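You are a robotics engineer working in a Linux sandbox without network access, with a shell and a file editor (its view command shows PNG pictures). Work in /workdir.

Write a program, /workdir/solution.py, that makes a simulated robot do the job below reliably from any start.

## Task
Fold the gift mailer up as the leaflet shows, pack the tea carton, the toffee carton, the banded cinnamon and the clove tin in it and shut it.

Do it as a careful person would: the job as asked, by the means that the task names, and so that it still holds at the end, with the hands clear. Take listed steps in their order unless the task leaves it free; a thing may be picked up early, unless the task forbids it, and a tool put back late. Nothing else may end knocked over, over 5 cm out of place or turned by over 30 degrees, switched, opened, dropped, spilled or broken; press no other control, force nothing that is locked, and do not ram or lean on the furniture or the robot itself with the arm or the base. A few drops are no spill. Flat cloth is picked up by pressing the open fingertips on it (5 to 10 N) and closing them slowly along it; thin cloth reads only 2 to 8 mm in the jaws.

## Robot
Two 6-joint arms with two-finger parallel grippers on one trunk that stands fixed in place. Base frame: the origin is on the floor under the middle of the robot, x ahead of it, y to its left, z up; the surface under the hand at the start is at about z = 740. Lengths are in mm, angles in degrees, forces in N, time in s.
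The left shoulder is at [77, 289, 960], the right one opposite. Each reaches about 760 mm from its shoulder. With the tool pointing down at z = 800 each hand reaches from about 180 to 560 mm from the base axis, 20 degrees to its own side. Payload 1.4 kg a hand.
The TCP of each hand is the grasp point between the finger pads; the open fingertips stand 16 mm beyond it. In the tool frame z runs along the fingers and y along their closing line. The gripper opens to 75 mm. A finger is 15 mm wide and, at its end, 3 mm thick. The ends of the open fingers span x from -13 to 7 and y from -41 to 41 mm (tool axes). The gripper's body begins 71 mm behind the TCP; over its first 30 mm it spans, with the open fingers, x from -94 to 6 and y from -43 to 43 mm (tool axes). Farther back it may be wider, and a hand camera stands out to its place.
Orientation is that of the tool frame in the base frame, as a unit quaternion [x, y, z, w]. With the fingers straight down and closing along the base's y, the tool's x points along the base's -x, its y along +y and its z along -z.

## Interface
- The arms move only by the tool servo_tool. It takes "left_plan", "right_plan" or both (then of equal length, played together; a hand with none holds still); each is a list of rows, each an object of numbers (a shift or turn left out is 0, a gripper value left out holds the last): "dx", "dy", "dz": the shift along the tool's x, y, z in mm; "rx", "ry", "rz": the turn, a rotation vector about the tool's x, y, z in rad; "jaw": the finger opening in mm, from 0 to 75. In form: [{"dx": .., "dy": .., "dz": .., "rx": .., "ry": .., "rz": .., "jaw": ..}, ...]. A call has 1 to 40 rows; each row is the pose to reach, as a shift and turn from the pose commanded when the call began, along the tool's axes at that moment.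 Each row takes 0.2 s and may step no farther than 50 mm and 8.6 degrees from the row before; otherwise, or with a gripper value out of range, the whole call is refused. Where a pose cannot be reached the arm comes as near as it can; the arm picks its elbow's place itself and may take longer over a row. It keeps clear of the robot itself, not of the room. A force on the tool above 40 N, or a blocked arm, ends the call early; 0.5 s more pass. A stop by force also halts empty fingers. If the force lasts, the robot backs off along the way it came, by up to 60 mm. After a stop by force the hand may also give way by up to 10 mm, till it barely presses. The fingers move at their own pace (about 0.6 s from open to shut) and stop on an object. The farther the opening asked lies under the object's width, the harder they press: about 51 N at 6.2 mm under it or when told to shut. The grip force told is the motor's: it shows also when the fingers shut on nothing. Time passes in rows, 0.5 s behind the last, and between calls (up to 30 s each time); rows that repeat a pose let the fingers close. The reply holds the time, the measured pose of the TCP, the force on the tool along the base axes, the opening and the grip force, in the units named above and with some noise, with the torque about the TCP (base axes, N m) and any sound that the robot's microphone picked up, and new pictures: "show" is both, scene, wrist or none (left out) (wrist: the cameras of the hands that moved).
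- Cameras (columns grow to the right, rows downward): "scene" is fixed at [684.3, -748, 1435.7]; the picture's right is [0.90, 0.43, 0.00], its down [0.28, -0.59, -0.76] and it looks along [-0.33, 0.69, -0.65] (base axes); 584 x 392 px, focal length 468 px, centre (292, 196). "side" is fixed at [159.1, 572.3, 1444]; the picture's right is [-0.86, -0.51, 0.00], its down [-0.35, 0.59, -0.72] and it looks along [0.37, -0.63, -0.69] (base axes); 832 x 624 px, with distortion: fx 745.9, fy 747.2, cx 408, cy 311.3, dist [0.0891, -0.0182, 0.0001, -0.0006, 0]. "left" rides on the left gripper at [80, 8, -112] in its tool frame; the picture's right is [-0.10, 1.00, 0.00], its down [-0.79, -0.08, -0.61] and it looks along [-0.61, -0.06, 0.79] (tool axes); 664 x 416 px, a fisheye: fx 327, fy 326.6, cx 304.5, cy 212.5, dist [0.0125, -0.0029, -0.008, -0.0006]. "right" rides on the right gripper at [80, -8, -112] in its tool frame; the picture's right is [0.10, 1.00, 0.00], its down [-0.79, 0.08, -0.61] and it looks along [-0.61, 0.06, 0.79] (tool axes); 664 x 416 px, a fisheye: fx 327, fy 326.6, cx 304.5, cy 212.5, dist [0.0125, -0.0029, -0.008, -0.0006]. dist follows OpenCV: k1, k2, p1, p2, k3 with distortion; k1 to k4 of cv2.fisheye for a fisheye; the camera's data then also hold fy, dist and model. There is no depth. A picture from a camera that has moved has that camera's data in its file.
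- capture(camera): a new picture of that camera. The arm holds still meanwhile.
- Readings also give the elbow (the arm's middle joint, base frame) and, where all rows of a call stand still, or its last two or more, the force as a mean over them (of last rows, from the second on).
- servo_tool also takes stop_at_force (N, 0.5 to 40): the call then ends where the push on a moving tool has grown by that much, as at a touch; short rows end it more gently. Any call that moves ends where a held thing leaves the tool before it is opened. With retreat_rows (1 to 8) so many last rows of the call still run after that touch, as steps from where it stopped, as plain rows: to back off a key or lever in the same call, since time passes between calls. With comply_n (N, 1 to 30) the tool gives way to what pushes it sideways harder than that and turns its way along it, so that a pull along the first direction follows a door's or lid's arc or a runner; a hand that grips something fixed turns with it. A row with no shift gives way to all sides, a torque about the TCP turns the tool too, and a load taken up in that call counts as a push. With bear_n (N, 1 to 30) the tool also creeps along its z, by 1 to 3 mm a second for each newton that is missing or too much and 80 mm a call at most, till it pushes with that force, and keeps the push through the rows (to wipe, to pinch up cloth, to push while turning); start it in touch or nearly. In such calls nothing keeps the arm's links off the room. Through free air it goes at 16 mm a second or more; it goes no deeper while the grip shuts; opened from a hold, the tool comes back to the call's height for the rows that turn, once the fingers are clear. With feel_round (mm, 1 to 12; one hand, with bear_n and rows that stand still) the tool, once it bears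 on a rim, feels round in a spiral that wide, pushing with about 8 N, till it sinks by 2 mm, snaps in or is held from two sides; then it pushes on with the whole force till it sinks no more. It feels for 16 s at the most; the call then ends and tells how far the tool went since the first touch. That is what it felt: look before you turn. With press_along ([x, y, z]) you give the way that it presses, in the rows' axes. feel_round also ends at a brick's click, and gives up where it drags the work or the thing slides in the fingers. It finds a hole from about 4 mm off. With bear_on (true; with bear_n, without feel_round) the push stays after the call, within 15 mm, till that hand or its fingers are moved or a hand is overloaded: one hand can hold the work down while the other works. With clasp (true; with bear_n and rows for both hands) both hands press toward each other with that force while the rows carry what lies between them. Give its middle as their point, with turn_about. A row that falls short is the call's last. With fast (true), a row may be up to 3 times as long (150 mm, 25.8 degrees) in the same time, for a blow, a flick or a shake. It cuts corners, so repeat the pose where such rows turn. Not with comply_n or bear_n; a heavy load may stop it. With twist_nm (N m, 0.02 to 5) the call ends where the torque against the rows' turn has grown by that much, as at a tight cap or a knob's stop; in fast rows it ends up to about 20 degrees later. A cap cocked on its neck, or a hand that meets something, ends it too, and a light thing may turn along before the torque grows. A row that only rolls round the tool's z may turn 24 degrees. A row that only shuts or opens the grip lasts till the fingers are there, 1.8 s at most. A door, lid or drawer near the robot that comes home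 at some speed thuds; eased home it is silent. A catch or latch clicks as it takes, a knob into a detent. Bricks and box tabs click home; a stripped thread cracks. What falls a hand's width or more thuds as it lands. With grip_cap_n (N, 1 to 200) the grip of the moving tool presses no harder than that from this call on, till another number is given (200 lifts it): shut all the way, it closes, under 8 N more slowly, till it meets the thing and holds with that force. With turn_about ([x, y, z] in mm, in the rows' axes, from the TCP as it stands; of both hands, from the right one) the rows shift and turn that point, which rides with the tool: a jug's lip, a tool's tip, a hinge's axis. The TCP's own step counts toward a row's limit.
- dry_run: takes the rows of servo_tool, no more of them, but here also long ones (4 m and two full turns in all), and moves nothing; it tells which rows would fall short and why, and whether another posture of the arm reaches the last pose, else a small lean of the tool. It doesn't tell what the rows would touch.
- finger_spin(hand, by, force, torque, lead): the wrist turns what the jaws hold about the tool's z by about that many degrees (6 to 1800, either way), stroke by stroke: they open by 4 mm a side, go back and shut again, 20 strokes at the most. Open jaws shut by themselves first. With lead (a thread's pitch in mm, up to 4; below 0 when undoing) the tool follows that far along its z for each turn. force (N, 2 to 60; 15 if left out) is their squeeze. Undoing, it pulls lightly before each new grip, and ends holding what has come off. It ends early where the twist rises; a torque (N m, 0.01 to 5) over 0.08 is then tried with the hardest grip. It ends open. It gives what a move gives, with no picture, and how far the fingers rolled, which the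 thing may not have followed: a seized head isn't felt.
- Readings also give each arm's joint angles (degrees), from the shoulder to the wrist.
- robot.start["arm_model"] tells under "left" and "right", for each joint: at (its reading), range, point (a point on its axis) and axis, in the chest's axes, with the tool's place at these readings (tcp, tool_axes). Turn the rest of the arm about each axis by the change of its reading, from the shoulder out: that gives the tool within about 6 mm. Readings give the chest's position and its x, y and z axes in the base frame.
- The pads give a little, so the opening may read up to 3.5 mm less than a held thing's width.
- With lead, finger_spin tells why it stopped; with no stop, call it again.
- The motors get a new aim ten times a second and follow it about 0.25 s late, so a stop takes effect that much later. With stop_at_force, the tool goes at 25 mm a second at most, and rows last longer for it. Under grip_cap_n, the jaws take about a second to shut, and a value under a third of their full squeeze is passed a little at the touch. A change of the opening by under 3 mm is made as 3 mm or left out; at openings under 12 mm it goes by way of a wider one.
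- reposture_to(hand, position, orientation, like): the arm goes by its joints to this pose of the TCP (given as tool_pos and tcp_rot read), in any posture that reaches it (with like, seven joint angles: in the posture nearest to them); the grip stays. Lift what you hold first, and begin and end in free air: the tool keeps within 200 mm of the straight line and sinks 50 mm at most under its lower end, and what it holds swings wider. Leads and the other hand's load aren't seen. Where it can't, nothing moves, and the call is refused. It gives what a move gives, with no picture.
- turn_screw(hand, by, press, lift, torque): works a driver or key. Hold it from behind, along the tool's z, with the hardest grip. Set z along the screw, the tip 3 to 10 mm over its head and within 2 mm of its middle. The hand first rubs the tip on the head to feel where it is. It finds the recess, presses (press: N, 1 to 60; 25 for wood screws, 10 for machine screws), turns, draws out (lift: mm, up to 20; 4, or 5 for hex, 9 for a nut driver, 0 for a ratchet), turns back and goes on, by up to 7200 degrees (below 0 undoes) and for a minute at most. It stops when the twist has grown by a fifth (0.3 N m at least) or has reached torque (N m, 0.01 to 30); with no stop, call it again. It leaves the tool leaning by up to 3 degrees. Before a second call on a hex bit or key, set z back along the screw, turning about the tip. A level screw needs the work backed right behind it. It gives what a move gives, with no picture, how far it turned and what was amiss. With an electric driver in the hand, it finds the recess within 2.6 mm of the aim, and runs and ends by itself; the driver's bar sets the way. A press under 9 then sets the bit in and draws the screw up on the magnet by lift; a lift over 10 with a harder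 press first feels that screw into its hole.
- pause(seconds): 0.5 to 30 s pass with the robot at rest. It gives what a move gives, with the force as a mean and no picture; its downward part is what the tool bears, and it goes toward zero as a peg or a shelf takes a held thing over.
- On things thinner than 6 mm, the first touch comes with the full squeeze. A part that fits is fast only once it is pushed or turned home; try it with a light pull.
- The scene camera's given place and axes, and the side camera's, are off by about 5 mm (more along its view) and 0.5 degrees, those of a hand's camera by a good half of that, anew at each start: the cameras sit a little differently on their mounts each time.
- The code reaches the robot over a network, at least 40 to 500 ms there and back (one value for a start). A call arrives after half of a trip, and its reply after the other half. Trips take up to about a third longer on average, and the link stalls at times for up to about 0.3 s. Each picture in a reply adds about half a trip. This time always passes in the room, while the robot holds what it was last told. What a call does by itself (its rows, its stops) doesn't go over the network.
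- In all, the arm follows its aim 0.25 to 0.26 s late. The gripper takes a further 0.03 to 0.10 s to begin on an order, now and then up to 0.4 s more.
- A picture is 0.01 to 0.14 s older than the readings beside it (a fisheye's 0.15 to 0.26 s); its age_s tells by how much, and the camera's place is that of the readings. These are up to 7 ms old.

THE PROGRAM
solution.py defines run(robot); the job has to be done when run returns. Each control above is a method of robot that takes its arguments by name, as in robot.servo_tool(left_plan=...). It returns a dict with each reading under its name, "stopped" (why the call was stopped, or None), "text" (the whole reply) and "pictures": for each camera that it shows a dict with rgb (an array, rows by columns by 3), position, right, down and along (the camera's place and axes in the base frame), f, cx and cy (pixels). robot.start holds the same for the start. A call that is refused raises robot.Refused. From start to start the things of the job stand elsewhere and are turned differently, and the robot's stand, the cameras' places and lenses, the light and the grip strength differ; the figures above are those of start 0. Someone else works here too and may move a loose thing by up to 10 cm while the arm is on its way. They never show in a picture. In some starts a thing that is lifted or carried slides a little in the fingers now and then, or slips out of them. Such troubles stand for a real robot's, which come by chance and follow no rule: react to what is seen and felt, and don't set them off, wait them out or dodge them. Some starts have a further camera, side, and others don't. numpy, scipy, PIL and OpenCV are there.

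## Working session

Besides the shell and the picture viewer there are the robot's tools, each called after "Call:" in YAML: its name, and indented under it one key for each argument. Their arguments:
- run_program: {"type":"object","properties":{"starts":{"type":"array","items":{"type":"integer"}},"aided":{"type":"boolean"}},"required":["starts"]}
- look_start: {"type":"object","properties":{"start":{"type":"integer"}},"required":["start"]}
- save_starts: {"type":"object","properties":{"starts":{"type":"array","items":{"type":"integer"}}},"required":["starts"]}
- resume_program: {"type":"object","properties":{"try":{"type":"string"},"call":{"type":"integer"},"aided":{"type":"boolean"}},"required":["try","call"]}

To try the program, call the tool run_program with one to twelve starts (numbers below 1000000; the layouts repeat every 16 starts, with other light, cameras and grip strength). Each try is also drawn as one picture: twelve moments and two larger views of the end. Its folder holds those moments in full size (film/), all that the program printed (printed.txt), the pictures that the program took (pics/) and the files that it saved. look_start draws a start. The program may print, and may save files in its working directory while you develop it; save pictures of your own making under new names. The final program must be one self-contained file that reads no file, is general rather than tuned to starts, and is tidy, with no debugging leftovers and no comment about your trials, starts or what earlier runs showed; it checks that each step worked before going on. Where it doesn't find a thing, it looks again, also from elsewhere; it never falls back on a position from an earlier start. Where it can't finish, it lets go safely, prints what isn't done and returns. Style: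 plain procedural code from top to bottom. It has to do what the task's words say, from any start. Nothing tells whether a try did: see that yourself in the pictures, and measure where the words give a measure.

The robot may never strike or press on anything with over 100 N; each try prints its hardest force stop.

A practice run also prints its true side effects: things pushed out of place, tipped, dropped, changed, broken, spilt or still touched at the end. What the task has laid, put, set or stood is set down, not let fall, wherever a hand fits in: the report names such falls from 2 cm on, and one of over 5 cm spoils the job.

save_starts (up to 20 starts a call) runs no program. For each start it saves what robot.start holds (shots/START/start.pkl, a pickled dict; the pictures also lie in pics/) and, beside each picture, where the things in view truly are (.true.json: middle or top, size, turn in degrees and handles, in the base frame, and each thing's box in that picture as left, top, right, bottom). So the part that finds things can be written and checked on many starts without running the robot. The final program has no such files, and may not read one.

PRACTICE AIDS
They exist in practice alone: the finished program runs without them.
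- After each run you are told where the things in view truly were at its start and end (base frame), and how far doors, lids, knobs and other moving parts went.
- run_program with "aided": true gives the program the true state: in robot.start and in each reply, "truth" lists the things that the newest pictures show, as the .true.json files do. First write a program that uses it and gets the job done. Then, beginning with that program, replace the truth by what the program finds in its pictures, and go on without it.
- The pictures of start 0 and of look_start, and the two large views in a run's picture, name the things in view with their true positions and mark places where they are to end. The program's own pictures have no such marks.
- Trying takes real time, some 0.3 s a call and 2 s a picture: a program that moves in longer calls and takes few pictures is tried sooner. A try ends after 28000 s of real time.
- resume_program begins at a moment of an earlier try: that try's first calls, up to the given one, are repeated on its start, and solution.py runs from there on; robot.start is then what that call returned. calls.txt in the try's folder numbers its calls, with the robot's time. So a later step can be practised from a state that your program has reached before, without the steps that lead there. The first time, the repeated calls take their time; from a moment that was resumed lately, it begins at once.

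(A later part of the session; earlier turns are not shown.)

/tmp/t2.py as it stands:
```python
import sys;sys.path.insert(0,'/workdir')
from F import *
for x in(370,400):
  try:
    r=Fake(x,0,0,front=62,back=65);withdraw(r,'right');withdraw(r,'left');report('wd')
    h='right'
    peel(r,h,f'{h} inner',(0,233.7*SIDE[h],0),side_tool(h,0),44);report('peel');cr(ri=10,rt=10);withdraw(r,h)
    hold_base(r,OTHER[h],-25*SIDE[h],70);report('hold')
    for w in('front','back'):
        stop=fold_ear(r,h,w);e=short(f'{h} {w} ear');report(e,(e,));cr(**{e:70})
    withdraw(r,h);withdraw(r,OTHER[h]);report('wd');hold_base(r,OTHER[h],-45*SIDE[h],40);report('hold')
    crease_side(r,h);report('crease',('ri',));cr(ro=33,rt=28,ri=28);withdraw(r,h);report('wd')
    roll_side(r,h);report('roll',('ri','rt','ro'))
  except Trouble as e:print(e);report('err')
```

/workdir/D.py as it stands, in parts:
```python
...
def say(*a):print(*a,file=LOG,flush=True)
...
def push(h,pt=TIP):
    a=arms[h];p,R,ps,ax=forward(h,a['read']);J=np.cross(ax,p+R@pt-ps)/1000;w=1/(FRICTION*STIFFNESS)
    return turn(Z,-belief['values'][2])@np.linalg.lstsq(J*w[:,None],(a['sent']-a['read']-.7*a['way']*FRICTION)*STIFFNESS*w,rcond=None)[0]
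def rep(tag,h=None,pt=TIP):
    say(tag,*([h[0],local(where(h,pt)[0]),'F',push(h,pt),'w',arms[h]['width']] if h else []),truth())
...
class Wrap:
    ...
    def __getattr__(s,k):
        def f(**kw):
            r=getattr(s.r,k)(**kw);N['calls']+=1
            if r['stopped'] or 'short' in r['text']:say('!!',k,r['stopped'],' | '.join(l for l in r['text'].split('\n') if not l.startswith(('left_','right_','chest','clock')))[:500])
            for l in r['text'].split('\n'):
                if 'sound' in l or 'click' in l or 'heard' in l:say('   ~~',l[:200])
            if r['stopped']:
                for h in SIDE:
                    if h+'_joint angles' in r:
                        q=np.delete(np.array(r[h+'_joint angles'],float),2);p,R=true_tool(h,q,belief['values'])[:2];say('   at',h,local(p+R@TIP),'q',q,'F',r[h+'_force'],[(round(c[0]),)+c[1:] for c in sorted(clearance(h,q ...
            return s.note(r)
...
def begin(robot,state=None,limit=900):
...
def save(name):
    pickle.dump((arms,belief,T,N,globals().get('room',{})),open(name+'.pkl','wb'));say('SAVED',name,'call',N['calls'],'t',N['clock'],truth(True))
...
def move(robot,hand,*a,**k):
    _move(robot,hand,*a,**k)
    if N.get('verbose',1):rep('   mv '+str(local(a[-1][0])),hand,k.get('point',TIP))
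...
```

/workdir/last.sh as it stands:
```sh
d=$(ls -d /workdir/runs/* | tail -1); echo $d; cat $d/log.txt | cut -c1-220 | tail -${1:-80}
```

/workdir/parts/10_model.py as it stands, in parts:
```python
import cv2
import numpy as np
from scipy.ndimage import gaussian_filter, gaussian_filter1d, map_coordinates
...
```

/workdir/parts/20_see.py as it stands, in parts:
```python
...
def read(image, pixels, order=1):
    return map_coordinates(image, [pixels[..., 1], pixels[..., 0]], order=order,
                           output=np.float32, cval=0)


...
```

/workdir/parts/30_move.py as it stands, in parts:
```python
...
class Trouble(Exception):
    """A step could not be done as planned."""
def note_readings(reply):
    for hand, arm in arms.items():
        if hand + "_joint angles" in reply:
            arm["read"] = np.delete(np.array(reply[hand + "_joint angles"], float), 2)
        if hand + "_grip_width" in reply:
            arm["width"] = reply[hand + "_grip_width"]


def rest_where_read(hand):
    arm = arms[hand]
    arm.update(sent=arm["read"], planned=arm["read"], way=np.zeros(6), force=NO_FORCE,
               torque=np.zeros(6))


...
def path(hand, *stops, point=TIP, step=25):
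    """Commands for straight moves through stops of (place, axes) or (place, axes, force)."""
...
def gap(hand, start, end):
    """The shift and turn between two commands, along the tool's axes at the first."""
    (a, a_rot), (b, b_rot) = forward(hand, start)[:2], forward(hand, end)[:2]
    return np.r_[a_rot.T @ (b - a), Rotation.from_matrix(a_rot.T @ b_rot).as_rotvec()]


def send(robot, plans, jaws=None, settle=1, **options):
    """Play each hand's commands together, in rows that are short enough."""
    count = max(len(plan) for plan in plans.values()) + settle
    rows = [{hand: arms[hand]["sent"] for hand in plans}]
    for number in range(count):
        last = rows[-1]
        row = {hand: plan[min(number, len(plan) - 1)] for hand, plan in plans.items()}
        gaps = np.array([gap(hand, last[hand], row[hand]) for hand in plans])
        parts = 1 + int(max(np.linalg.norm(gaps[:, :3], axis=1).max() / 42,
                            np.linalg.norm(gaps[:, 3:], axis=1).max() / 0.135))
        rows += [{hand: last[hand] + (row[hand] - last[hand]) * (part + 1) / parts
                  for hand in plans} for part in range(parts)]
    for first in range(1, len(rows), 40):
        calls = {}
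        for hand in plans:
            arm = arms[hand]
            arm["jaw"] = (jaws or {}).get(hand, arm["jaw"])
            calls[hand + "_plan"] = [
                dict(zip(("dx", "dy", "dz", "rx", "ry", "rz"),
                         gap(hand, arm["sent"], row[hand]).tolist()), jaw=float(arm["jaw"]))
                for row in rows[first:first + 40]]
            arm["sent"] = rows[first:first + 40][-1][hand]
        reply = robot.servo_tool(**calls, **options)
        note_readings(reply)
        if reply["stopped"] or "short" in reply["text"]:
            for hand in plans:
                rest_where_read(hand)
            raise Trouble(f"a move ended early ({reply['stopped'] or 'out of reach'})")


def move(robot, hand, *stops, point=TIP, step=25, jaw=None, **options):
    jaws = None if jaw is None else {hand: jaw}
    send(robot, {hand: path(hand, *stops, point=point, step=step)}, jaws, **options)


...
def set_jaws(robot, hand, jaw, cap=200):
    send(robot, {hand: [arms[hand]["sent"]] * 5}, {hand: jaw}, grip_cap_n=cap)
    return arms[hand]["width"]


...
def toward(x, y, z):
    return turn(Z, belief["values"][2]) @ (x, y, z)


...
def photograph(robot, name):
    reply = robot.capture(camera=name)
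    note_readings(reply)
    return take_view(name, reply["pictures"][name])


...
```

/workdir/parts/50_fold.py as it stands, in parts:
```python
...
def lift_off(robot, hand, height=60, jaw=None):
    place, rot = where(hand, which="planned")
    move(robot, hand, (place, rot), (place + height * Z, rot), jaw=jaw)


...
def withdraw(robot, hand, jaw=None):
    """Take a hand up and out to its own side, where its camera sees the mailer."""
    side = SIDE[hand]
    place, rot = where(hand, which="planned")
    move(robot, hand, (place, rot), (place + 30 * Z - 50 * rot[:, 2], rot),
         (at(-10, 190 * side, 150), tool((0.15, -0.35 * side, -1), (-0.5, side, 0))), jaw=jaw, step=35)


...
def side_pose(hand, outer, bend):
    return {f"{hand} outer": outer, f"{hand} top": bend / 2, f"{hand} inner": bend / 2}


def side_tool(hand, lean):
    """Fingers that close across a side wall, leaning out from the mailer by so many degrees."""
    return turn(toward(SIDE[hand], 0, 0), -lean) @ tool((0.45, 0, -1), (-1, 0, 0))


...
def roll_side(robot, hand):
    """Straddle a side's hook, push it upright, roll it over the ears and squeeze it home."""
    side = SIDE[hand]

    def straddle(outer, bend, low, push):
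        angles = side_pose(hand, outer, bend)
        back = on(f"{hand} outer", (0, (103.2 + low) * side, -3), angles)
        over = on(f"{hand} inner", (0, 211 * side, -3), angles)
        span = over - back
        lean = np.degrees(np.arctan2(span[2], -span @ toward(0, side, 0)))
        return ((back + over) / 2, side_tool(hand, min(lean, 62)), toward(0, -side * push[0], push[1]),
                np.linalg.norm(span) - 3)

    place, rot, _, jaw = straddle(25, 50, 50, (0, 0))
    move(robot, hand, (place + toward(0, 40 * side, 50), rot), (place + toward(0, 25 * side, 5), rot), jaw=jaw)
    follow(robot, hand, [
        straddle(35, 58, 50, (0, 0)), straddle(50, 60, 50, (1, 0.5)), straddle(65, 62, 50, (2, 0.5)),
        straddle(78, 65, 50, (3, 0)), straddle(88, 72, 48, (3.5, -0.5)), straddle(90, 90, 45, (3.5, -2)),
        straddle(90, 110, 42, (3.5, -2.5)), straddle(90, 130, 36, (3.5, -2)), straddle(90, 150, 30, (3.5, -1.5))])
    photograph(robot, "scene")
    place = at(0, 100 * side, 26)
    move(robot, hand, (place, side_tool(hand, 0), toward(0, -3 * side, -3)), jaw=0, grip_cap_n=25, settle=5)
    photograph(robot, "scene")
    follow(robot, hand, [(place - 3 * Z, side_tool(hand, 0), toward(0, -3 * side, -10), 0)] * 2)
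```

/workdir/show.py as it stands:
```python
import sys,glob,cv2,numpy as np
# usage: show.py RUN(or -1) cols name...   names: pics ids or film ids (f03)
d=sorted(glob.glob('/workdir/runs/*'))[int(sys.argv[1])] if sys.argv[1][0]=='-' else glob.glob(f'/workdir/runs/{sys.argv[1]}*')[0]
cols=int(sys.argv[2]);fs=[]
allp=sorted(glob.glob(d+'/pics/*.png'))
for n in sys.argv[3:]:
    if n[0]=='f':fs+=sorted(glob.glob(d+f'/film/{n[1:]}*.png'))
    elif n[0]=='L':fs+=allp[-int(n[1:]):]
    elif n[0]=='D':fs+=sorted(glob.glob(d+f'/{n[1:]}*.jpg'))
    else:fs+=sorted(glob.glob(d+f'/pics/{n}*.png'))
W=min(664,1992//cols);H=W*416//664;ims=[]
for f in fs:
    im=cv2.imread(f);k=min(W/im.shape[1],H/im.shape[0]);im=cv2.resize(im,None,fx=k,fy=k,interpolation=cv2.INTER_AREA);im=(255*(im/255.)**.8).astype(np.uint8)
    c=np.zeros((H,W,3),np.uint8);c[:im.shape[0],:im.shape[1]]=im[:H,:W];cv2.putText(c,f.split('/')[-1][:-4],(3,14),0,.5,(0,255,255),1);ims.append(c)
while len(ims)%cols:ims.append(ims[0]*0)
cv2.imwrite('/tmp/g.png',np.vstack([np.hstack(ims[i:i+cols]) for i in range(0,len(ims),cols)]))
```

```bash
cd /workdir && ./last.sh 34; python show.py -1 3 L6
```

```text
/workdir/runs/035_start4
  fit ['19le'] 410 0.67 [394 -11 4][394.9 -11.8   3.9] front=66?/66 back=140?/73 li=16/17
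  fit ['20ri'] 273 0.59 [394 -11 4][396.2 -12.    4.1] front=66?/66 back=140?/73 li=16/17
('peel', 66.5) r [  -9.4 -205.4   69.9] F [-0.1  0.2  0. ] w 74.8 [394 -14 4] front=66? back=140? li=16 ri=18
  fit ['21ri'] 419 0.74 [394 -14 4][395.4 -14.4   3.8] front=66?/66 back=140?/73 li=16/17 ri=18/20
hold r [  1.4 -30.3  -2. ] F [  0.6  -0.  -26.8] w 69.6 [394 -13 4] front=66 back=71 li=16 ri=18?
pushed l [-38.1  82.   34.7] F [-0.7 -0.5 -0.3] w 0.0 [394 -13 4] front=58 back=71 lfe=130 li=16 ri=18?
pushed l [35.8 74.9 33.7] F [ 0.6 -0.3 -0.1] w 0.0 [394 -13 4] front=58 back=65 lfe=66 lbe=128 li=16 ri=18?
  fit ['22ri', '23le'] 715 0.47 [395 -13 4][396.  -13.5   3.8] front=58?/59 back=65?/66 lfe=66/67 lbe=65/67 li=16/16 ri=18/20
hold l [ 3.7 29.6  3.1] F [  1.   -0.2 -28. ] w 70.3 [395 -14 4] front=58 back=65 lfe=66 lbe=65 li=16? ri=18
pushed r [-41.6 -86.3  32.3] F [-0.9  1.2  1. ] w 0.0 [396 -14 4] front=58 back=65 lfe=66 lbe=65 li=16? rfe=126 ri=18
pushed r [ 40.2 -76.9  34. ] F [ 1.1  1.1 -0.6] w 0.0 [396 -14 4] front=58 back=62 lfe=66 lbe=65 li=16? rfe=64 rbe=131 ri=18?
  fit ['24ri', '25le'] 744 0.47 [396 -14 4][397.  -14.5   3.8] front=58?/58 back=62?/63 lfe=66/67 lbe=65/66 li=16/17 rfe=64/67 rbe=66/70 ri=18/20
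  fit ['26ri'] 313 0.39 [396 -14 4][397.1 -14.5   3.7] front=58/58 back=62/63 lfe=66/66 lbe=65/66 li=16/17 rfe=64/66 rbe=66?/70 ri=18/20
SAVED e call 110 t 295.5 [396 -14 4][397.1 -14.5   3.7] front=58/58 back=62/63 lfe=66/66 lbe=65/66 li=16/17 rfe=64/66 rbe=66?/70 ri=18/20
at r [   0.8 -193.1   31.5] F [ 0.9  1.4 -1.3] w 75.0 [396 -14 4] front=58 back=62 lfe=66 lbe=65 li=16? rfe=64 rbe=66 ri=19
gripped r [   2.6 -191.    34.2] F [-0.5  0.   0.5] w 2.4 [396 -14 4] front=58 back=62 lfe=66 lbe=65 li=16? rfe=64 rbe=66 rt=11 ri=45
bent r [   2.2 -159.7   38.2] F [-1.   0.6  1.4] w 2.4 [396 -14 4] front=58 back=62 lfe=66 lbe=65 li=16? rfe=64 rbe=66 rt=12 ri=98
lifted r [   1.4 -131.6   91.5] F [-2.   2.3  5.3] w 2.4 [396 -14 4] front=58 back=62 lfe=66 lbe=65 li=16? rfe=66 rbe=68 ro=53 rt=4 ri=55
creased r [ -11.1 -191.2  148.3] F [-0.2  0.   1.2] w 40.5 [396 -14 4] front=58 back=62 lfe=66 lbe=65 li=16? rfe=64 rbe=66? ro=23? ri=50
  fit ['27ri', '28sc'] 772 0.42 [396 -14 4][396.4 -15.4   3.8] front=58/58 back=62/63 lfe=66/66 lbe=65/66 li=16/17 rfe=64/66 rbe=66?/70 ro=23?/24 rt=1?/24 ri=50/25
SAVED f call 121 t 323.2 [396 -14 4][396.4 -15.4   3.8] front=58/58 back=62/63 lfe=66/66 lbe=65/66 li=16/17 rfe=64/66 rbe=66?/70 ro=23?/24 rt=1?/24 ri=50/25
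   mv [   0.  -188.6   49.5] r [  -0.4 -187.9   49.3] F [-0.5 -0.4 -0.3] w 53.3 [396 -14 4] front=58 back=62 lfe=66 lbe=65 li=16? rfe=64 rbe=66 ro=18 ri=50
   mv [   0.  -152.4   54.7] r [   1.6 -155.4   53.6] F [-0.4  0.9 -0.2] w 53.5 [396 -14 4] front=58 back=62 lfe=66 lbe=65 li=16? rfe=64 rbe=66 ro=24 ri=50
   mv [  -0.  -136.2   65.4] r [   1.8 -142.9   72.4] F [ 2.8  7.7 -2.9] w 53.3 [396 -14 4] front=58 back=62 lfe=66 lbe=65 li=16? rfe=64 rbe=66 ro=42 ri=43
   mv [   0.  -117.9   71.4] r [   1.1 -107.2   93.9] F [ 1.6  3.8 -4.9] w 53.3 [396 -14 4] front=58 back=62 lfe=66 lbe=65 li=16? rfe=83 rbe=84 ro=79 ri=7
   mv [  -0.  -101.    72.2] r [  2.2 -91.4  85.7] F [ 1.6  3.3 -7.5] w 51.0 [396 -14 4] front=58 back=62 lfe=66 lbe=65 li=16? rfe=90 rbe=90 ro=90 ri=-7
   mv [ -0.  -87.4  67.5] r [  2.4 -77.5  81.3] F [  2.1   3.5 -10.3] w 50.7 [396 -14 4] front=58 back=61 lfe=66 lbe=65 li=16? rfe=108 rbe=110 ro=99 ri=-5
   mv [ -0.  -83.3  59.3] r [  2.2 -67.4  76.1] F [  3.1   2.8 -12.4] w 50.5 [396 -14 4] front=55 back=57 lfe=66 lbe=65 li=16? rfe=125 rbe=129 ro=106
   mv [  0.  -83.6  50.8] r [  3.2 -57.9  68.1] F [  4.1   1.1 -14.2] w 44.1 [397 -14 4] front=51 back=51 lfe=66 lbe=65 li=16? rfe=154 rbe=154 ro=117 ri=-9
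   mv [  0.  -86.1  41.3] r [  5.4 -72.1  47.1] F [  2.8  -0.3 -10.8] w 37.7 [397 -14 4] front=49 back=48 lfe=66 lbe=65 li=16? rfe=140 rbe=139 ro=115 ri=-20
   mv [ -0.  -90.7  33.1] r [  7.2 -77.3  43.7] F [  3.8  -1.4 -13.4] w 33.5 [397 -14 4] front=47 back=47 lfe=66 lbe=65 li=16? rfe=155 rbe=155 ro=121 ri=-33
   mv [  -0. -100.   26.] r [  6.7 -70.8  42.9] F [  3.4  -0.5 -10.3] w 33.5 [397 -14 4] front=42 back=41 lfe=66 lbe=65 li=16? rfe=154 rbe=153 ro=124 ri=-33
   mv [  -0. -100.   23.] r [  6.4 -68.   39.3] F [  4.1   0.2 -18.1] w 33.5 [397 -14 4] front=38 back=37 lfe=66 lbe=65 li=16? rfe=155 rbe=154 ro=128 rt=4 ri=-40
   mv [  -0. -100.   23.] r [  6.7 -70.5  37.6] F [  5.1  -2.2 -20.4] w 33.5 [397 -14 4] front=34 back=33 lfe=66 lbe=65 li=16? rfe=151 rbe=150 ro=130 rt=4 ri=-43
```

View /tmp/g.png

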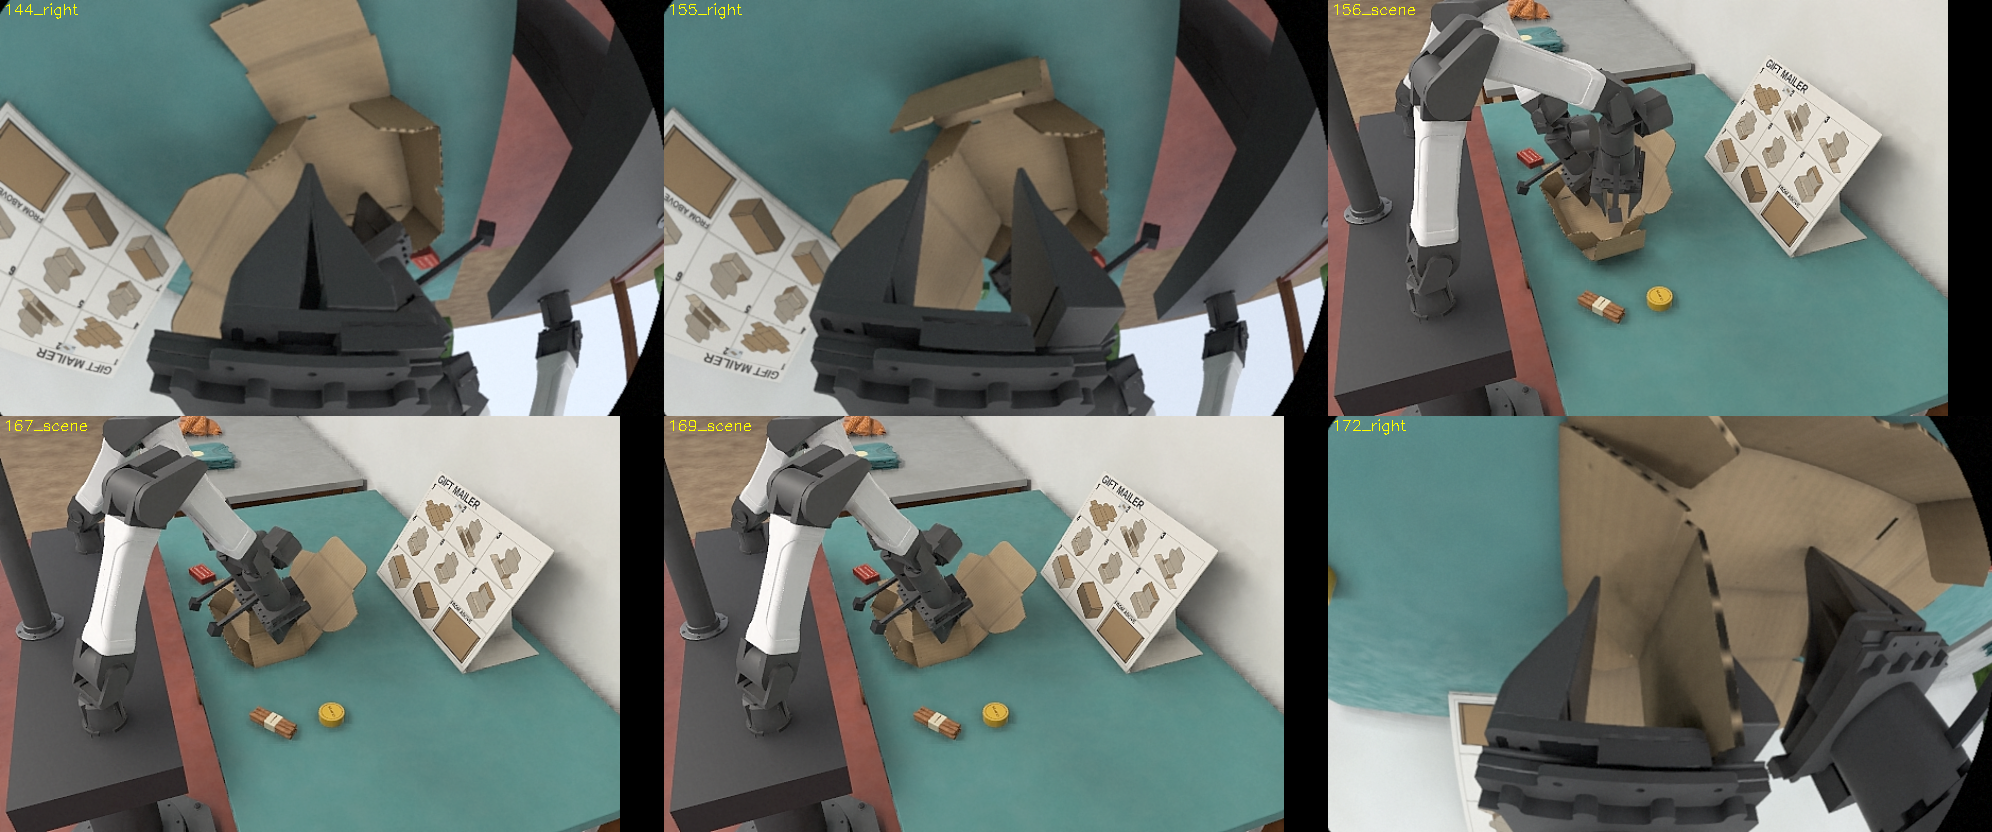

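```bash
cd /workdir
python - <<'E'
s=open('/workdir/parts/50_fold.py').read()
s=s.replace('''    return {f"{hand} outer": outer, f"{hand} top": bend / 2, f"{hand} inner": bend / 2}''','''    top = np.interp(bend, (50, 110, 180), (2, 12, 90))
    return {f"{hand} outer": outer, f"{hand} top": top, f"{hand} inner": bend - top}''')
s=s.replace('''        lean = np.degrees(np.arctan2(span[2], -span @ toward(0, side, 0)))
        return ((back + over) / 2, side_tool(hand, min(lean, 62)), toward(0, -side * push[0], push[1]),
                np.linalg.norm(span) - 3)
''','''        lean = np.degrees(np.arctan2(span[2], -span @ toward(0, side, 0)))
        rot, jaw = side_tool(hand, min(lean, 62)), np.linalg.norm(span) - 3
        return (over + rot[:, 1] * np.sign(rot[:, 1] @ -span) * (jaw + 3) / 2, rot,
                toward(0, -side * push[0], push[1]), jaw)
''').replace('''    place, rot, _, jaw = straddle(25, 50, 50, (0, 0))
    move(robot, hand, (place + toward(0, 40 * side, 50), rot), (place + toward(0, 25 * side, 5), rot), jaw=jaw)
''','''    place, rot, _, jaw = straddle(22, 50, 50, (0, 0))
    move(robot, hand, (place + toward(0, 55 * side, 70), rot), (place + toward(0, 35 * side, 10), rot), jaw=jaw)
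''')
open('/workdir/parts/50_fold.py','w').write(s)
E
cat > solution.py <<'E'
import sys; sys.path.insert(0,'/workdir')
from D import *
def run(robot):
    robot=begin(robot,'035_start4/f',limit=900);N['verbose']=1
    h='right'
    roll_side(robot,h);photograph(robot,'right');save('g')
    set_jaws(robot,h,30);lift_off(robot,h,70);withdraw(robot,h);photograph(robot,'right');photograph(robot,'scene');rep('end',h)
E
python /tmp/t2.py | tail -1
```

```text
roll r n=52 room 24(J5) apart 59 | rfe finger 6@50
```

Call:
resume_program:
  try: "035_start4"
  call: 121
  aided: true

```text
start 4: the program crashed; ended at 340 s after 9 calls; force stops 0; side effects: gift right side is still touched; gift right inner is still touched; picture: runs/036_start4/film.png
truly, at the start (base frame, mm): gift mailer middle [456.0, -7.0, 741.0], turned -88.0 degrees; tea carton middle [565.0, 373.0, 750.0], turned 68.0 degrees; gift mailer inside top [460.0, -7.0, 743.0], turned -88.0 degrees; toffee carton middle [311.0, 275.0, 749.0], turned 109.0 degrees; banded cinnamon middle [339.0, -291.0, 749.0], turned 128.0 degrees; clove tin middle [448.0, -308.0, 749.0], turned 89.0 degrees; gift mailer left front ear middle [364.0, 114.0, 741.0], turned to -0.0 degrees (shut 90.0, open 0.0); gift mailer left inner wall middle [447.0, 197.0, 741.0], turned to 0.0 degrees (shut 90.0, open 0.0); gift mailer left wall top middle [449.0, 163.0, 741.0], turned to 0.0 degrees (shut 90.0, open 0.0); gift mailer right front ear middle [375.0, -135.0, 741.0], turned to -0.0 degrees (shut 90.0, open 0.0); gift mailer left outer wall middle [450.0, 128.0, 741.0], turned to -0.0 degrees (shut 90.0, open 0.0); gift mailer front wall middle [368.0, -11.0, 741.0], turned to 0.0 degrees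 (shut 90.0, open 0.0); gift mailer right outer wall middle [462.0, -142.0, 741.0], turned to -0.0 degrees (shut 90.0, open 0.0); gift mailer right wall top middle [463.0, -176.0, 741.0], turned to 0.0 degrees (shut 90.0, open 0.0); gift mailer right inner wall middle [465.0, -211.0, 741.0], turned to 0.0 degrees (shut 90.0, open 0.0); gift mailer left back ear middle [537.0, 122.0, 741.0], turned to 0.0 degrees (shut 90.0, open 0.0)
truly, at the end (base frame, mm): gift mailer middle [397.0, -14.0, 742.0], turned -86.0 degrees; tea carton middle [565.0, 373.0, 750.0], turned 68.0 degrees; gift mailer inside top [401.0, -14.0, 743.0], turned -86.0 degrees; toffee carton middle [311.0, 275.0, 749.0], turned 109.0 degrees; banded cinnamon middle [339.0, -291.0, 749.0], turned 128.0 degrees; clove tin middle [448.0, -308.0, 749.0], turned 89.0 degrees; gift mailer right wall top middle [404.0, -117.0, 808.0], turned to 7.7 degrees (shut 90.0, open 0.0); gift mailer right inner wall middle [402.0, -90.0, 795.0], turned to 113.5 degrees (shut 90.0, open 0.0); gift mailer right outer wall middle [404.0, -117.0, 773.0], turned to 89.6 degrees (shut 90.0, open 0.0); gift mailer right front ear middle [353.0, -118.0, 780.0], turned to 89.3 degrees (shut 90.0, open 0.0); gift mailer right back ear middle [453.0, -111.0, 780.0], turned to 89.3 degrees (shut 90.0, open 0.0); gift mailer left front ear middle [336.0, 92.0, 779.0], turned to 65.5 degrees (shut 90.0, open 0.0); gift mailer back wall middle [468.0, -9.0, 769.0], turned to 61.3 degrees (shut 90.0, open 0.0); gift mailer front wall middle [324.0, -19.0, 768.0], turned to 58.2 degrees (shut 90.0, open 0.0); gift mailer left outer wall middle [387.0, 121.0, 742.0], turned to 0.1 degrees (shut 90.0, open 0.0); gift mailer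 left wall top middle [385.0, 155.0, 742.0], turned to -1.0 degrees (shut 90.0, open 0.0)
truly, parts that move: gift mailer left front ear turns from 90 (shut) to 0 (open) degrees: -0 at the start, -0 to 130.3 on the way, 65.5 at the end; gift mailer left inner wall turns from 90 (shut) to 0 (open) degrees: 0 at the start, 0 to 47.5 on the way, 16.2 at the end; gift mailer left wall top turns from 90 (shut) to 0 (open) degrees: 0 at the start, -1.8 to 1.1 on the way, -1 at the end; gift mailer right front ear turns from 90 (shut) to 0 (open) degrees: -0 at the start, -0 to 126.5 on the way, 89.3 at the end; gift mailer left outer wall turns from 90 (shut) to 0 (open) degrees: -0 at the start, -0.8 to 0.1 on the way, 0.1 at the end; gift mailer front wall turns from 90 (shut) to 0 (open) degrees: 0 at the start, 0 to 65.5 on the way, 58.2 at the end; gift mailer right outer wall turns from 90 (shut) to 0 (open) degrees: -0 at the start, -0.2 to 94.4 on the way, 89.6 at the end; gift mailer right wall top turns from 90 (shut) to 0 (open) degrees: 0 at the start, 0 to 11.8 on the way, 7.7 at the end
Traceback (most recent call last):
  File "solution.py", line 6, in run
    roll_side(robot,h);photograph(robot,'right');save('g')
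    ~~~~~~~~~^^^^^^^^^
  File "/workdir/parts/50_fold.py", line 217, in roll_side
    follow(robot, hand, [
    ~~~~~~^^^^^^^^^^^^^^^
  File "/workdir/parts/30_move.py", line 147, in follow
    move(robot, hand, (place, rot, force + extra), point=point, step=12, jaw=jaw)
    ~~~~^^^^^^^^^^^^^^^^^^^^^^^^^^^^^^^^^^^^^^^^^^^^^^^^^^^^^^^^^^^^^^^^^^^^^^^^^
  File "/workdir/D.py", line 104, in move
    _move(robot,hand,*a,**k)
    ~~~~~^^^^^^^^^^^^^^^^^^^
  File "/workdir/parts/30_move.py", line 140, in move
    send(robot, {hand: path(hand, *stops, point=point, step=step)}, jaws, **options)
    ~~~~^^^^^^^^^^^^^^^^^^^^^^^^^^^^^^^^^^^^^^^^^^^^^^^^^^^^^^^^^^^^^^^^^^^^^^^^^^^^
  File "/workdir/parts/30_move.py", line 135, in send
    raise Trouble(f"a move ended early ({reply['stopped'] or 'out of reach'})")
D.Trouble: a move ended early (stopped in row 3 (right hand): the held thing left the tool; the commanded pose is now the measured one)
```

```bash
cd /workdir && ./last.sh 34 | sed 's/lfe=.*li=[0-9?]*//'; python show.py -1 3 L5
```

```text
/workdir/runs/036_start4
   mv [  -0.  -230.5   48.4] r [  -0.6 -230.2   46.7] F [-0.1 -0.1 -0. ] w 52.4 [396 -14 4] front=58 back=62  rfe=64 rbe=66? ro=23 ri=50
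   mv [   0.  -173.9   55.8] r [   0.1 -174.4   55.9] F [-0.2  0.2 -0.4] w 52.4 [396 -14 4] front=58 back=62  rfe=64 rbe=66 ro=34 rt=2 ri=59
   mv [   0.  -150.2   68. ] r [  -0.6 -148.6   70.1] F [ 0.3  1.  -0.8] w 52.4 [396 -14 4] front=58 back=62  rfe=64 rbe=66 ro=40 rt=5 ri=72
   mv [   0.  -124.4   73.3] r [  -0.7 -124.6   79.6] F [ 1.5  3.7 -1.8] w 52.4 [396 -14 4] front=58 back=62  rfe=70 rbe=72 ro=60 rt=3 ri=62
   mv [  -0.  -102.6   72.4] r [  1.4 -98.6  80.1] F [ 0.5  2.5 -2. ] w 49.4 [396 -14 4] front=58 back=61  rfe=86 rbe=87 ro=85 ri=50
   mv [  0.  -89.1  68.1] r [ -1.9 -86.5  66. ] F [-0.   1.8 -1.5] w 49.4 [396 -14 4] front=58 back=61  rfe=92 rbe=92 ro=91 rt=4 ri=68
   mv [ -0.  -85.2  60.3] r [ -1.9 -82.1  59.4] F [-0.5  0.6 -1.5] w 46.3 [396 -14 4] front=58 back=61  rfe=98 rbe=99 ro=94 rt=8 ri=81
   mv [  0.  -85.6  52.1] r [ -1.5 -82.8  52.5] F [ 0.6  1.3 -4.1] w 40.0 [396 -14 4] front=58 back=61  rfe=98 rbe=99 ro=94 rt=8 ri=100
!! servo_tool stopped in row 3 (right hand): the held thing left the tool; the commanded pose is now the measured one right joints allow a turn about the tool's z of: [90.0, -150.0] | stopped in row 3 (right hand): the h
   at left [14.3 47.6 11.3] q [ 42.4  40.7 103.8  17.7 112.3  42.9] F [-0.5, -1.0, 1.1] [(23, 'finger', 'base'), (26, 'finger', 'table'), (31, 'cam', 'front')]
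   at right [ -0.3 -86.2  51.7] q [ 25.4  23.6 122.1   7.1  85.4  24.8] F [0.0, -0.2, -0.3] [(18, 'finger', 'right front ear'), (21, 'finger', 'right back ear'), (38, 'finger', 'right inner')]
```

View /tmp/g.png

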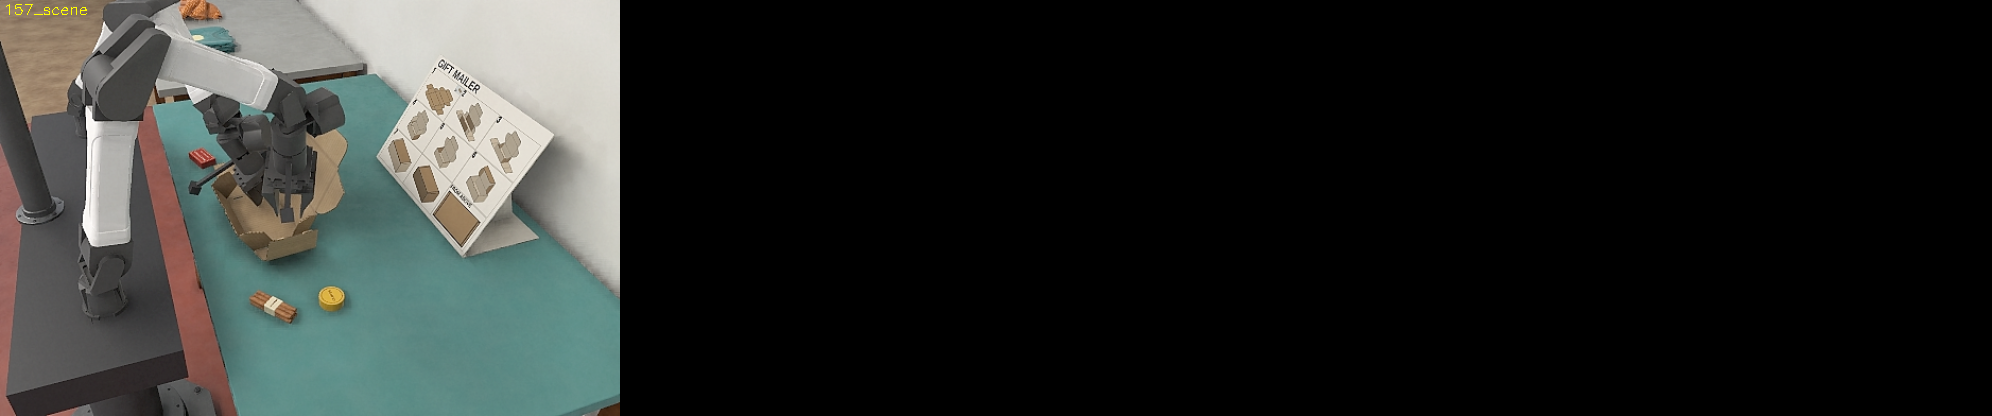

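```bash
cd /workdir
python - <<'E'
s=open('/workdir/parts/30_move.py').read()
a=s.index('def send(');b=s.index('def move(')
s=s[:a]+'''def short_rows(plans):
    """The hands' commands side by side, with rows put in between where a step is too long."""
    rows = [{hand: arms[hand]["sent"] for hand in plans}]
    for number in range(max(len(plan) for plan in plans.values())):
        last = rows[-1]
        row = {hand: plan[min(number, len(plan) - 1)] for hand, plan in plans.items()}
        gaps = np.array([gap(hand, last[hand], row[hand]) for hand in plans])
        parts = 1 + int(max(np.linalg.norm(gaps[:, :3], axis=1).max() / 42,
                            np.linalg.norm(gaps[:, 3:], axis=1).max() / 0.135))
        rows += [{hand: last[hand] + (row[hand] - last[hand]) * (part + 1) / parts
                  for hand in plans} for part in range(parts)]
    return rows[1:]


def send(robot, plans, jaws=None, settle=1, patience=4, **options):
    """Play the hands' commands together.

    Card that yields between the fingers reads as a thing lost from them. That stop slackens
    both arms, so they take up their commands again, as many times as patience allows.
    """
    rows = short_rows(plans)
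    rows += rows[-1:] * settle
    for hand, jaw in (jaws or {}).items():
        arms[hand]["jaw"] = jaw
    while rows:
        calls = {hand + "_plan": [
            dict(zip(("dx", "dy", "dz", "rx", "ry", "rz"),
                     gap(hand, arms[hand]["sent"], row[hand]).tolist()), jaw=float(arms[hand]["jaw"]))
            for row in rows[:40]] for hand in rows[0]}
        reply = robot.servo_tool(**calls, **options)
        note_readings(reply)
        lost = re.search(r"row (\\d+).*left the tool", reply["stopped"] or "")
        if lost and patience:
            patience -= 1
            rest = rows[min(int(lost[1]), 40, len(rows)) - 1:]
            plans = {hand: [row.get(hand, arm["sent"]) for row in rest] for hand, arm in arms.items()}
            for hand, arm in arms.items():
                arm["sent"] = arm["read"]
                plans[hand][:1] = np.linspace(arm["read"], plans[hand][0], 6)[1:]
            rows = short_rows(plans)
        elif reply["stopped"] or "short" in reply["text"]:
            for hand in arms if reply["stopped"] else rows[0]:
                rest_where_read(hand)
            raise Trouble(f"a move ended early ({reply['stopped'] or 'out of reach'})")
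        else:
            for hand, joints in rows[:40][-1].items():
                arms[hand]["sent"] = joints
            rows = rows[40:]


'''+s[b:]
open('/workdir/parts/30_move.py','w').write(s)
s=open('/workdir/parts/10_model.py').read()
s=s.replace("import cv2\n","import re\n\nimport cv2\n",1)
open('/workdir/parts/10_model.py','w').write(s)
s=open('/workdir/D.py').read()
s=s.replace("""            if r['stopped']:
""","""            if r['stopped'] and 'left the tool' not in r['stopped']:
""").replace("""if r['stopped'] or 'short' in r['text']:say(""","""if 'left the tool' in (r['stopped'] or ''):say('   (lost)')
            elif r['stopped'] or 'short' in r['text']:say(""")
open('/workdir/D.py','w').write(s)
E
cat > solution.py <<'E'
import sys; sys.path.insert(0,'/workdir')
from D import *
def run(robot):
    robot=begin(robot,'035_start4/f',limit=900);N['verbose']=1
    h='right'
    try:
        roll_side(robot,h);photograph(robot,'right');save('g')
        set_jaws(robot,h,30);lift_off(robot,h,70);withdraw(robot,h);photograph(robot,'right');photograph(robot,'scene');rep('end',h)
    except Trouble as e:say('TROUBLE',e)
E
```

```text
(no output)
```

Call:
resume_program:
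  try: "035_start4"
  call: 121
  aided: true

```text
start 4: the program ran to its end; ended at 354 s after 19 calls; force stops 1, the hardest at 40 N; side effects: gift right side is still touched; gift right inner is still touched; picture: runs/037_start4/film.png
truly, at the start (base frame, mm): gift mailer middle [456.0, -7.0, 741.0], turned -88.0 degrees; tea carton middle [565.0, 373.0, 750.0], turned 68.0 degrees; gift mailer inside top [460.0, -7.0, 743.0], turned -88.0 degrees; toffee carton middle [311.0, 275.0, 749.0], turned 109.0 degrees; banded cinnamon middle [339.0, -291.0, 749.0], turned 128.0 degrees; clove tin middle [448.0, -308.0, 749.0], turned 89.0 degrees; gift mailer left front ear middle [364.0, 114.0, 741.0], turned to -0.0 degrees (shut 90.0, open 0.0); gift mailer left inner wall middle [447.0, 197.0, 741.0], turned to 0.0 degrees (shut 90.0, open 0.0); gift mailer left wall top middle [449.0, 163.0, 741.0], turned to 0.0 degrees (shut 90.0, open 0.0); gift mailer right front ear middle [375.0, -135.0, 741.0], turned to -0.0 degrees (shut 90.0, open 0.0); gift mailer left outer wall middle [450.0, 128.0, 741.0], turned to -0.0 degrees (shut 90.0, open 0.0); gift mailer front wall middle [368.0, -11.0, 741.0], turned to 0.0 degrees (shut 90.0, open 0.0); gift mailer right outer wall middle [462.0, -142.0, 741.0], turned to -0.0 degrees (shut 90.0, open 0.0); gift mailer right wall top middle [463.0, -176.0, 741.0], turned to 0.0 degrees (shut 90.0, open 0.0); gift mailer right inner wall middle [465.0, -211.0, 741.0], turned to 0.0 degrees (shut 90.0, open 0.0); gift mailer left back ear middle [537.0, 122.0, 741.0], turned to 0.0 degrees (shut 90.0, open 0.0)
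truly, at the end (base frame, mm): gift mailer middle [400.0, -11.0, 741.0], turned -85.0 degrees; tea carton middle [565.0, 373.0, 750.0], turned 68.0 degrees; gift mailer inside top [404.0, -11.0, 743.0], turned -85.0 degrees; toffee carton middle [311.0, 275.0, 749.0], turned 109.0 degrees; banded cinnamon middle [339.0, -291.0, 749.0], turned 128.0 degrees; clove tin middle [448.0, -308.0, 749.0], turned 89.0 degrees; gift mailer right wall top middle [408.0, -117.0, 808.0], turned to 14.6 degrees (shut 90.0, open 0.0); gift mailer right inner wall middle [406.0, -89.0, 797.0], turned to 105.4 degrees (shut 90.0, open 0.0); gift mailer right outer wall middle [408.0, -116.0, 773.0], turned to 86.5 degrees (shut 90.0, open 0.0); gift mailer right front ear middle [359.0, -116.0, 780.0], turned to 87.6 degrees (shut 90.0, open 0.0); gift mailer right back ear middle [456.0, -108.0, 780.0], turned to 87.6 degrees (shut 90.0, open 0.0); gift mailer left front ear middle [340.0, 95.0, 779.0], turned to 65.4 degrees (shut 90.0, open 0.0); gift mailer front wall middle [329.0, -17.0, 769.0], turned to 61.4 degrees (shut 90.0, open 0.0); gift mailer left back ear middle [441.0, 103.0, 779.0], turned to 64.5 degrees (shut 90.0, open 0.0); gift mailer back wall middle [471.0, -5.0, 769.0], turned to 62.0 degrees (shut 90.0, open 0.0); gift mailer left outer wall middle [389.0, 124.0, 741.0], turned to 0.2 degrees (shut 90.0, open 0.0)
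truly, parts that move: gift mailer left front ear turns from 90 (shut) to 0 (open) degrees: -0 at the start, -0 to 65.5 on the way, 65.4 at the end; gift mailer left inner wall turns from 90 (shut) to 0 (open) degrees: 0 at the start, 0 to 0 on the way, 0 at the end; gift mailer left wall top turns from 90 (shut) to 0 (open) degrees: 0 at the start, -1 to 0 on the way, -1 at the end; gift mailer right front ear turns from 90 (shut) to 0 (open) degrees: -0 at the start, -0 to 96.5 on the way, 87.6 at the end; gift mailer left outer wall turns from 90 (shut) to 0 (open) degrees: -0 at the start, -0 to 0.2 on the way, 0.2 at the end; gift mailer front wall turns from 90 (shut) to 0 (open) degrees: 0 at the start, 0 to 61.4 on the way, 61.4 at the end; gift mailer right outer wall turns from 90 (shut) to 0 (open) degrees: -0 at the start, -0 to 93.7 on the way, 86.5 at the end; gift mailer right wall top turns from 90 (shut) to 0 (open) degrees: 0 at the start, 0 to 24.7 on the way, 14.6 at the end
```

```bash
cd /workdir && ./last.sh 18 | sed 's/lfe=.*li=[0-9?]*//'; python show.py -1 3 L3
```

```text
/workdir/runs/037_start4
   mv [   0.  -173.9   55.8] r [   0.2 -174.5   55.2] F [-0.5 -0.  -0.4] w 52.4 [396 -14 4] front=58 back=62  rfe=64 rbe=66 ro=34 rt=2 ri=58
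   mv [   0.  -150.2   68. ] r [  -0.4 -148.    71.1] F [-0.4  0.   0.2] w 52.4 [396 -14 4] front=58 back=62  rfe=64 rbe=66 ro=40 rt=5 ri=72
   mv [   0.  -124.4   73.3] r [  -1.1 -126.    79. ] F [ 1.8  4.7 -2.6] w 52.4 [396 -14 4] front=58 back=62  rfe=70 rbe=71 ro=58 rt=4 ri=63
   mv [  -0.  -102.6   72.4] r [  1.1 -96.3  80.2] F [ 0.1  1.5 -1.6] w 49.4 [396 -14 4] front=58 back=61  rfe=88 rbe=88 ro=87 ri=50
   mv [  0.  -89.1  68.1] r [ -2.2 -87.3  65.8] F [ 0.5  2.2 -2.1] w 49.4 [396 -14 4] front=58 back=61  rfe=91 rbe=91 ro=90 rt=5 ri=69
   mv [ -0.  -85.2  60.3] r [ -2.1 -82.9  58.2] F [-0.4  0.6 -1.6] w 46.3 [396 -14 4] front=58 back=61  rfe=96 rbe=97 ro=94 rt=8 ri=83
   mv [  0.  -85.6  52.1] r [ -1.8 -83.3  52.4] F [ 0.7  1.2 -4. ] w 40.5 [396 -14 4] front=58 back=61  rfe=96 rbe=97 ro=94 rt=9 ri=100
   (lost)
   mv [  0.  -87.3  42.7] r [  1.4 -85.9  46.4] F [ 1.5  2.1 -5.8] w 36.5 [397 -13 4] front=59 back=61  rfe=89 rbe=89 ro=89 rt=12 ri=114
   mv [ -0.  -91.1  34.1] r [  1.6 -86.9  45. ] F [  4.    2.2 -11.2] w 32.3 [397 -13 4] front=60 back=61  rfe=90 rbe=90 ro=90 rt=18 ri=114
   mv [  -0. -100.   26.] r [  1.3 -87.2  45.3] F [  5.5   2.1 -14.9] w 31.1 [397 -13 4] front=60 back=62  rfe=90 rbe=90 ro=90 rt=22 ri=113
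   mv [  -0. -100.   23.] r [  0.4 -86.3  44.6] F [  6.5   3.1 -24.7] w 30.9 [397 -13 4] front=61 back=62  rfe=90 rbe=90 ro=90 rt=23 ri=113
   mv [  -0. -100.   23.] r [ -0.8 -88.   40.7] F [  8.8   3.2 -30.3] w 30.8 [397 -13 4] front=61 back=62  rfe=90 rbe=90 ro=90 rt=23 ri=113
SAVED g call 138 t 348.9 [397 -13 4][396.4 -15.4   3.8] front=61/58 back=62/63 /17 rfe=90/66 rbe=90/70 ro=90/24 rt=23/24 ri=113/25
!! servo_tool stopped in row 11 (left hand): the force on the tool passed its limit at 40 N (the readings are from after the stop); the commanded pose is now the measured one right joints allow a turn about the tool's z 
   at left [15.6 50.7 11.9] q [ 42.2  40.5 104.1  17.6 112.8  42.8] F [0.4, 0.3, 1.6] [(24, 'finger', 'base'), (26, 'finger', 'table'), (30, 'cam', 'front')]
   at right [  6.1 -85.8  57.2] q [ 31.4  25.6 114.9  16.2  99.3  24.7] F [0.1, -1.4, 2.2] [(27, 'finger', 'right back ear'), (31, 'finger', 'right front ear'), (59, 'finger', 'right inner')]
TROUBLE a move ended early (stopped in row 11 (left hand): the force on the tool passed its limit at 40 N (the readings are from after the stop); the commanded pose is now the measured one)
```

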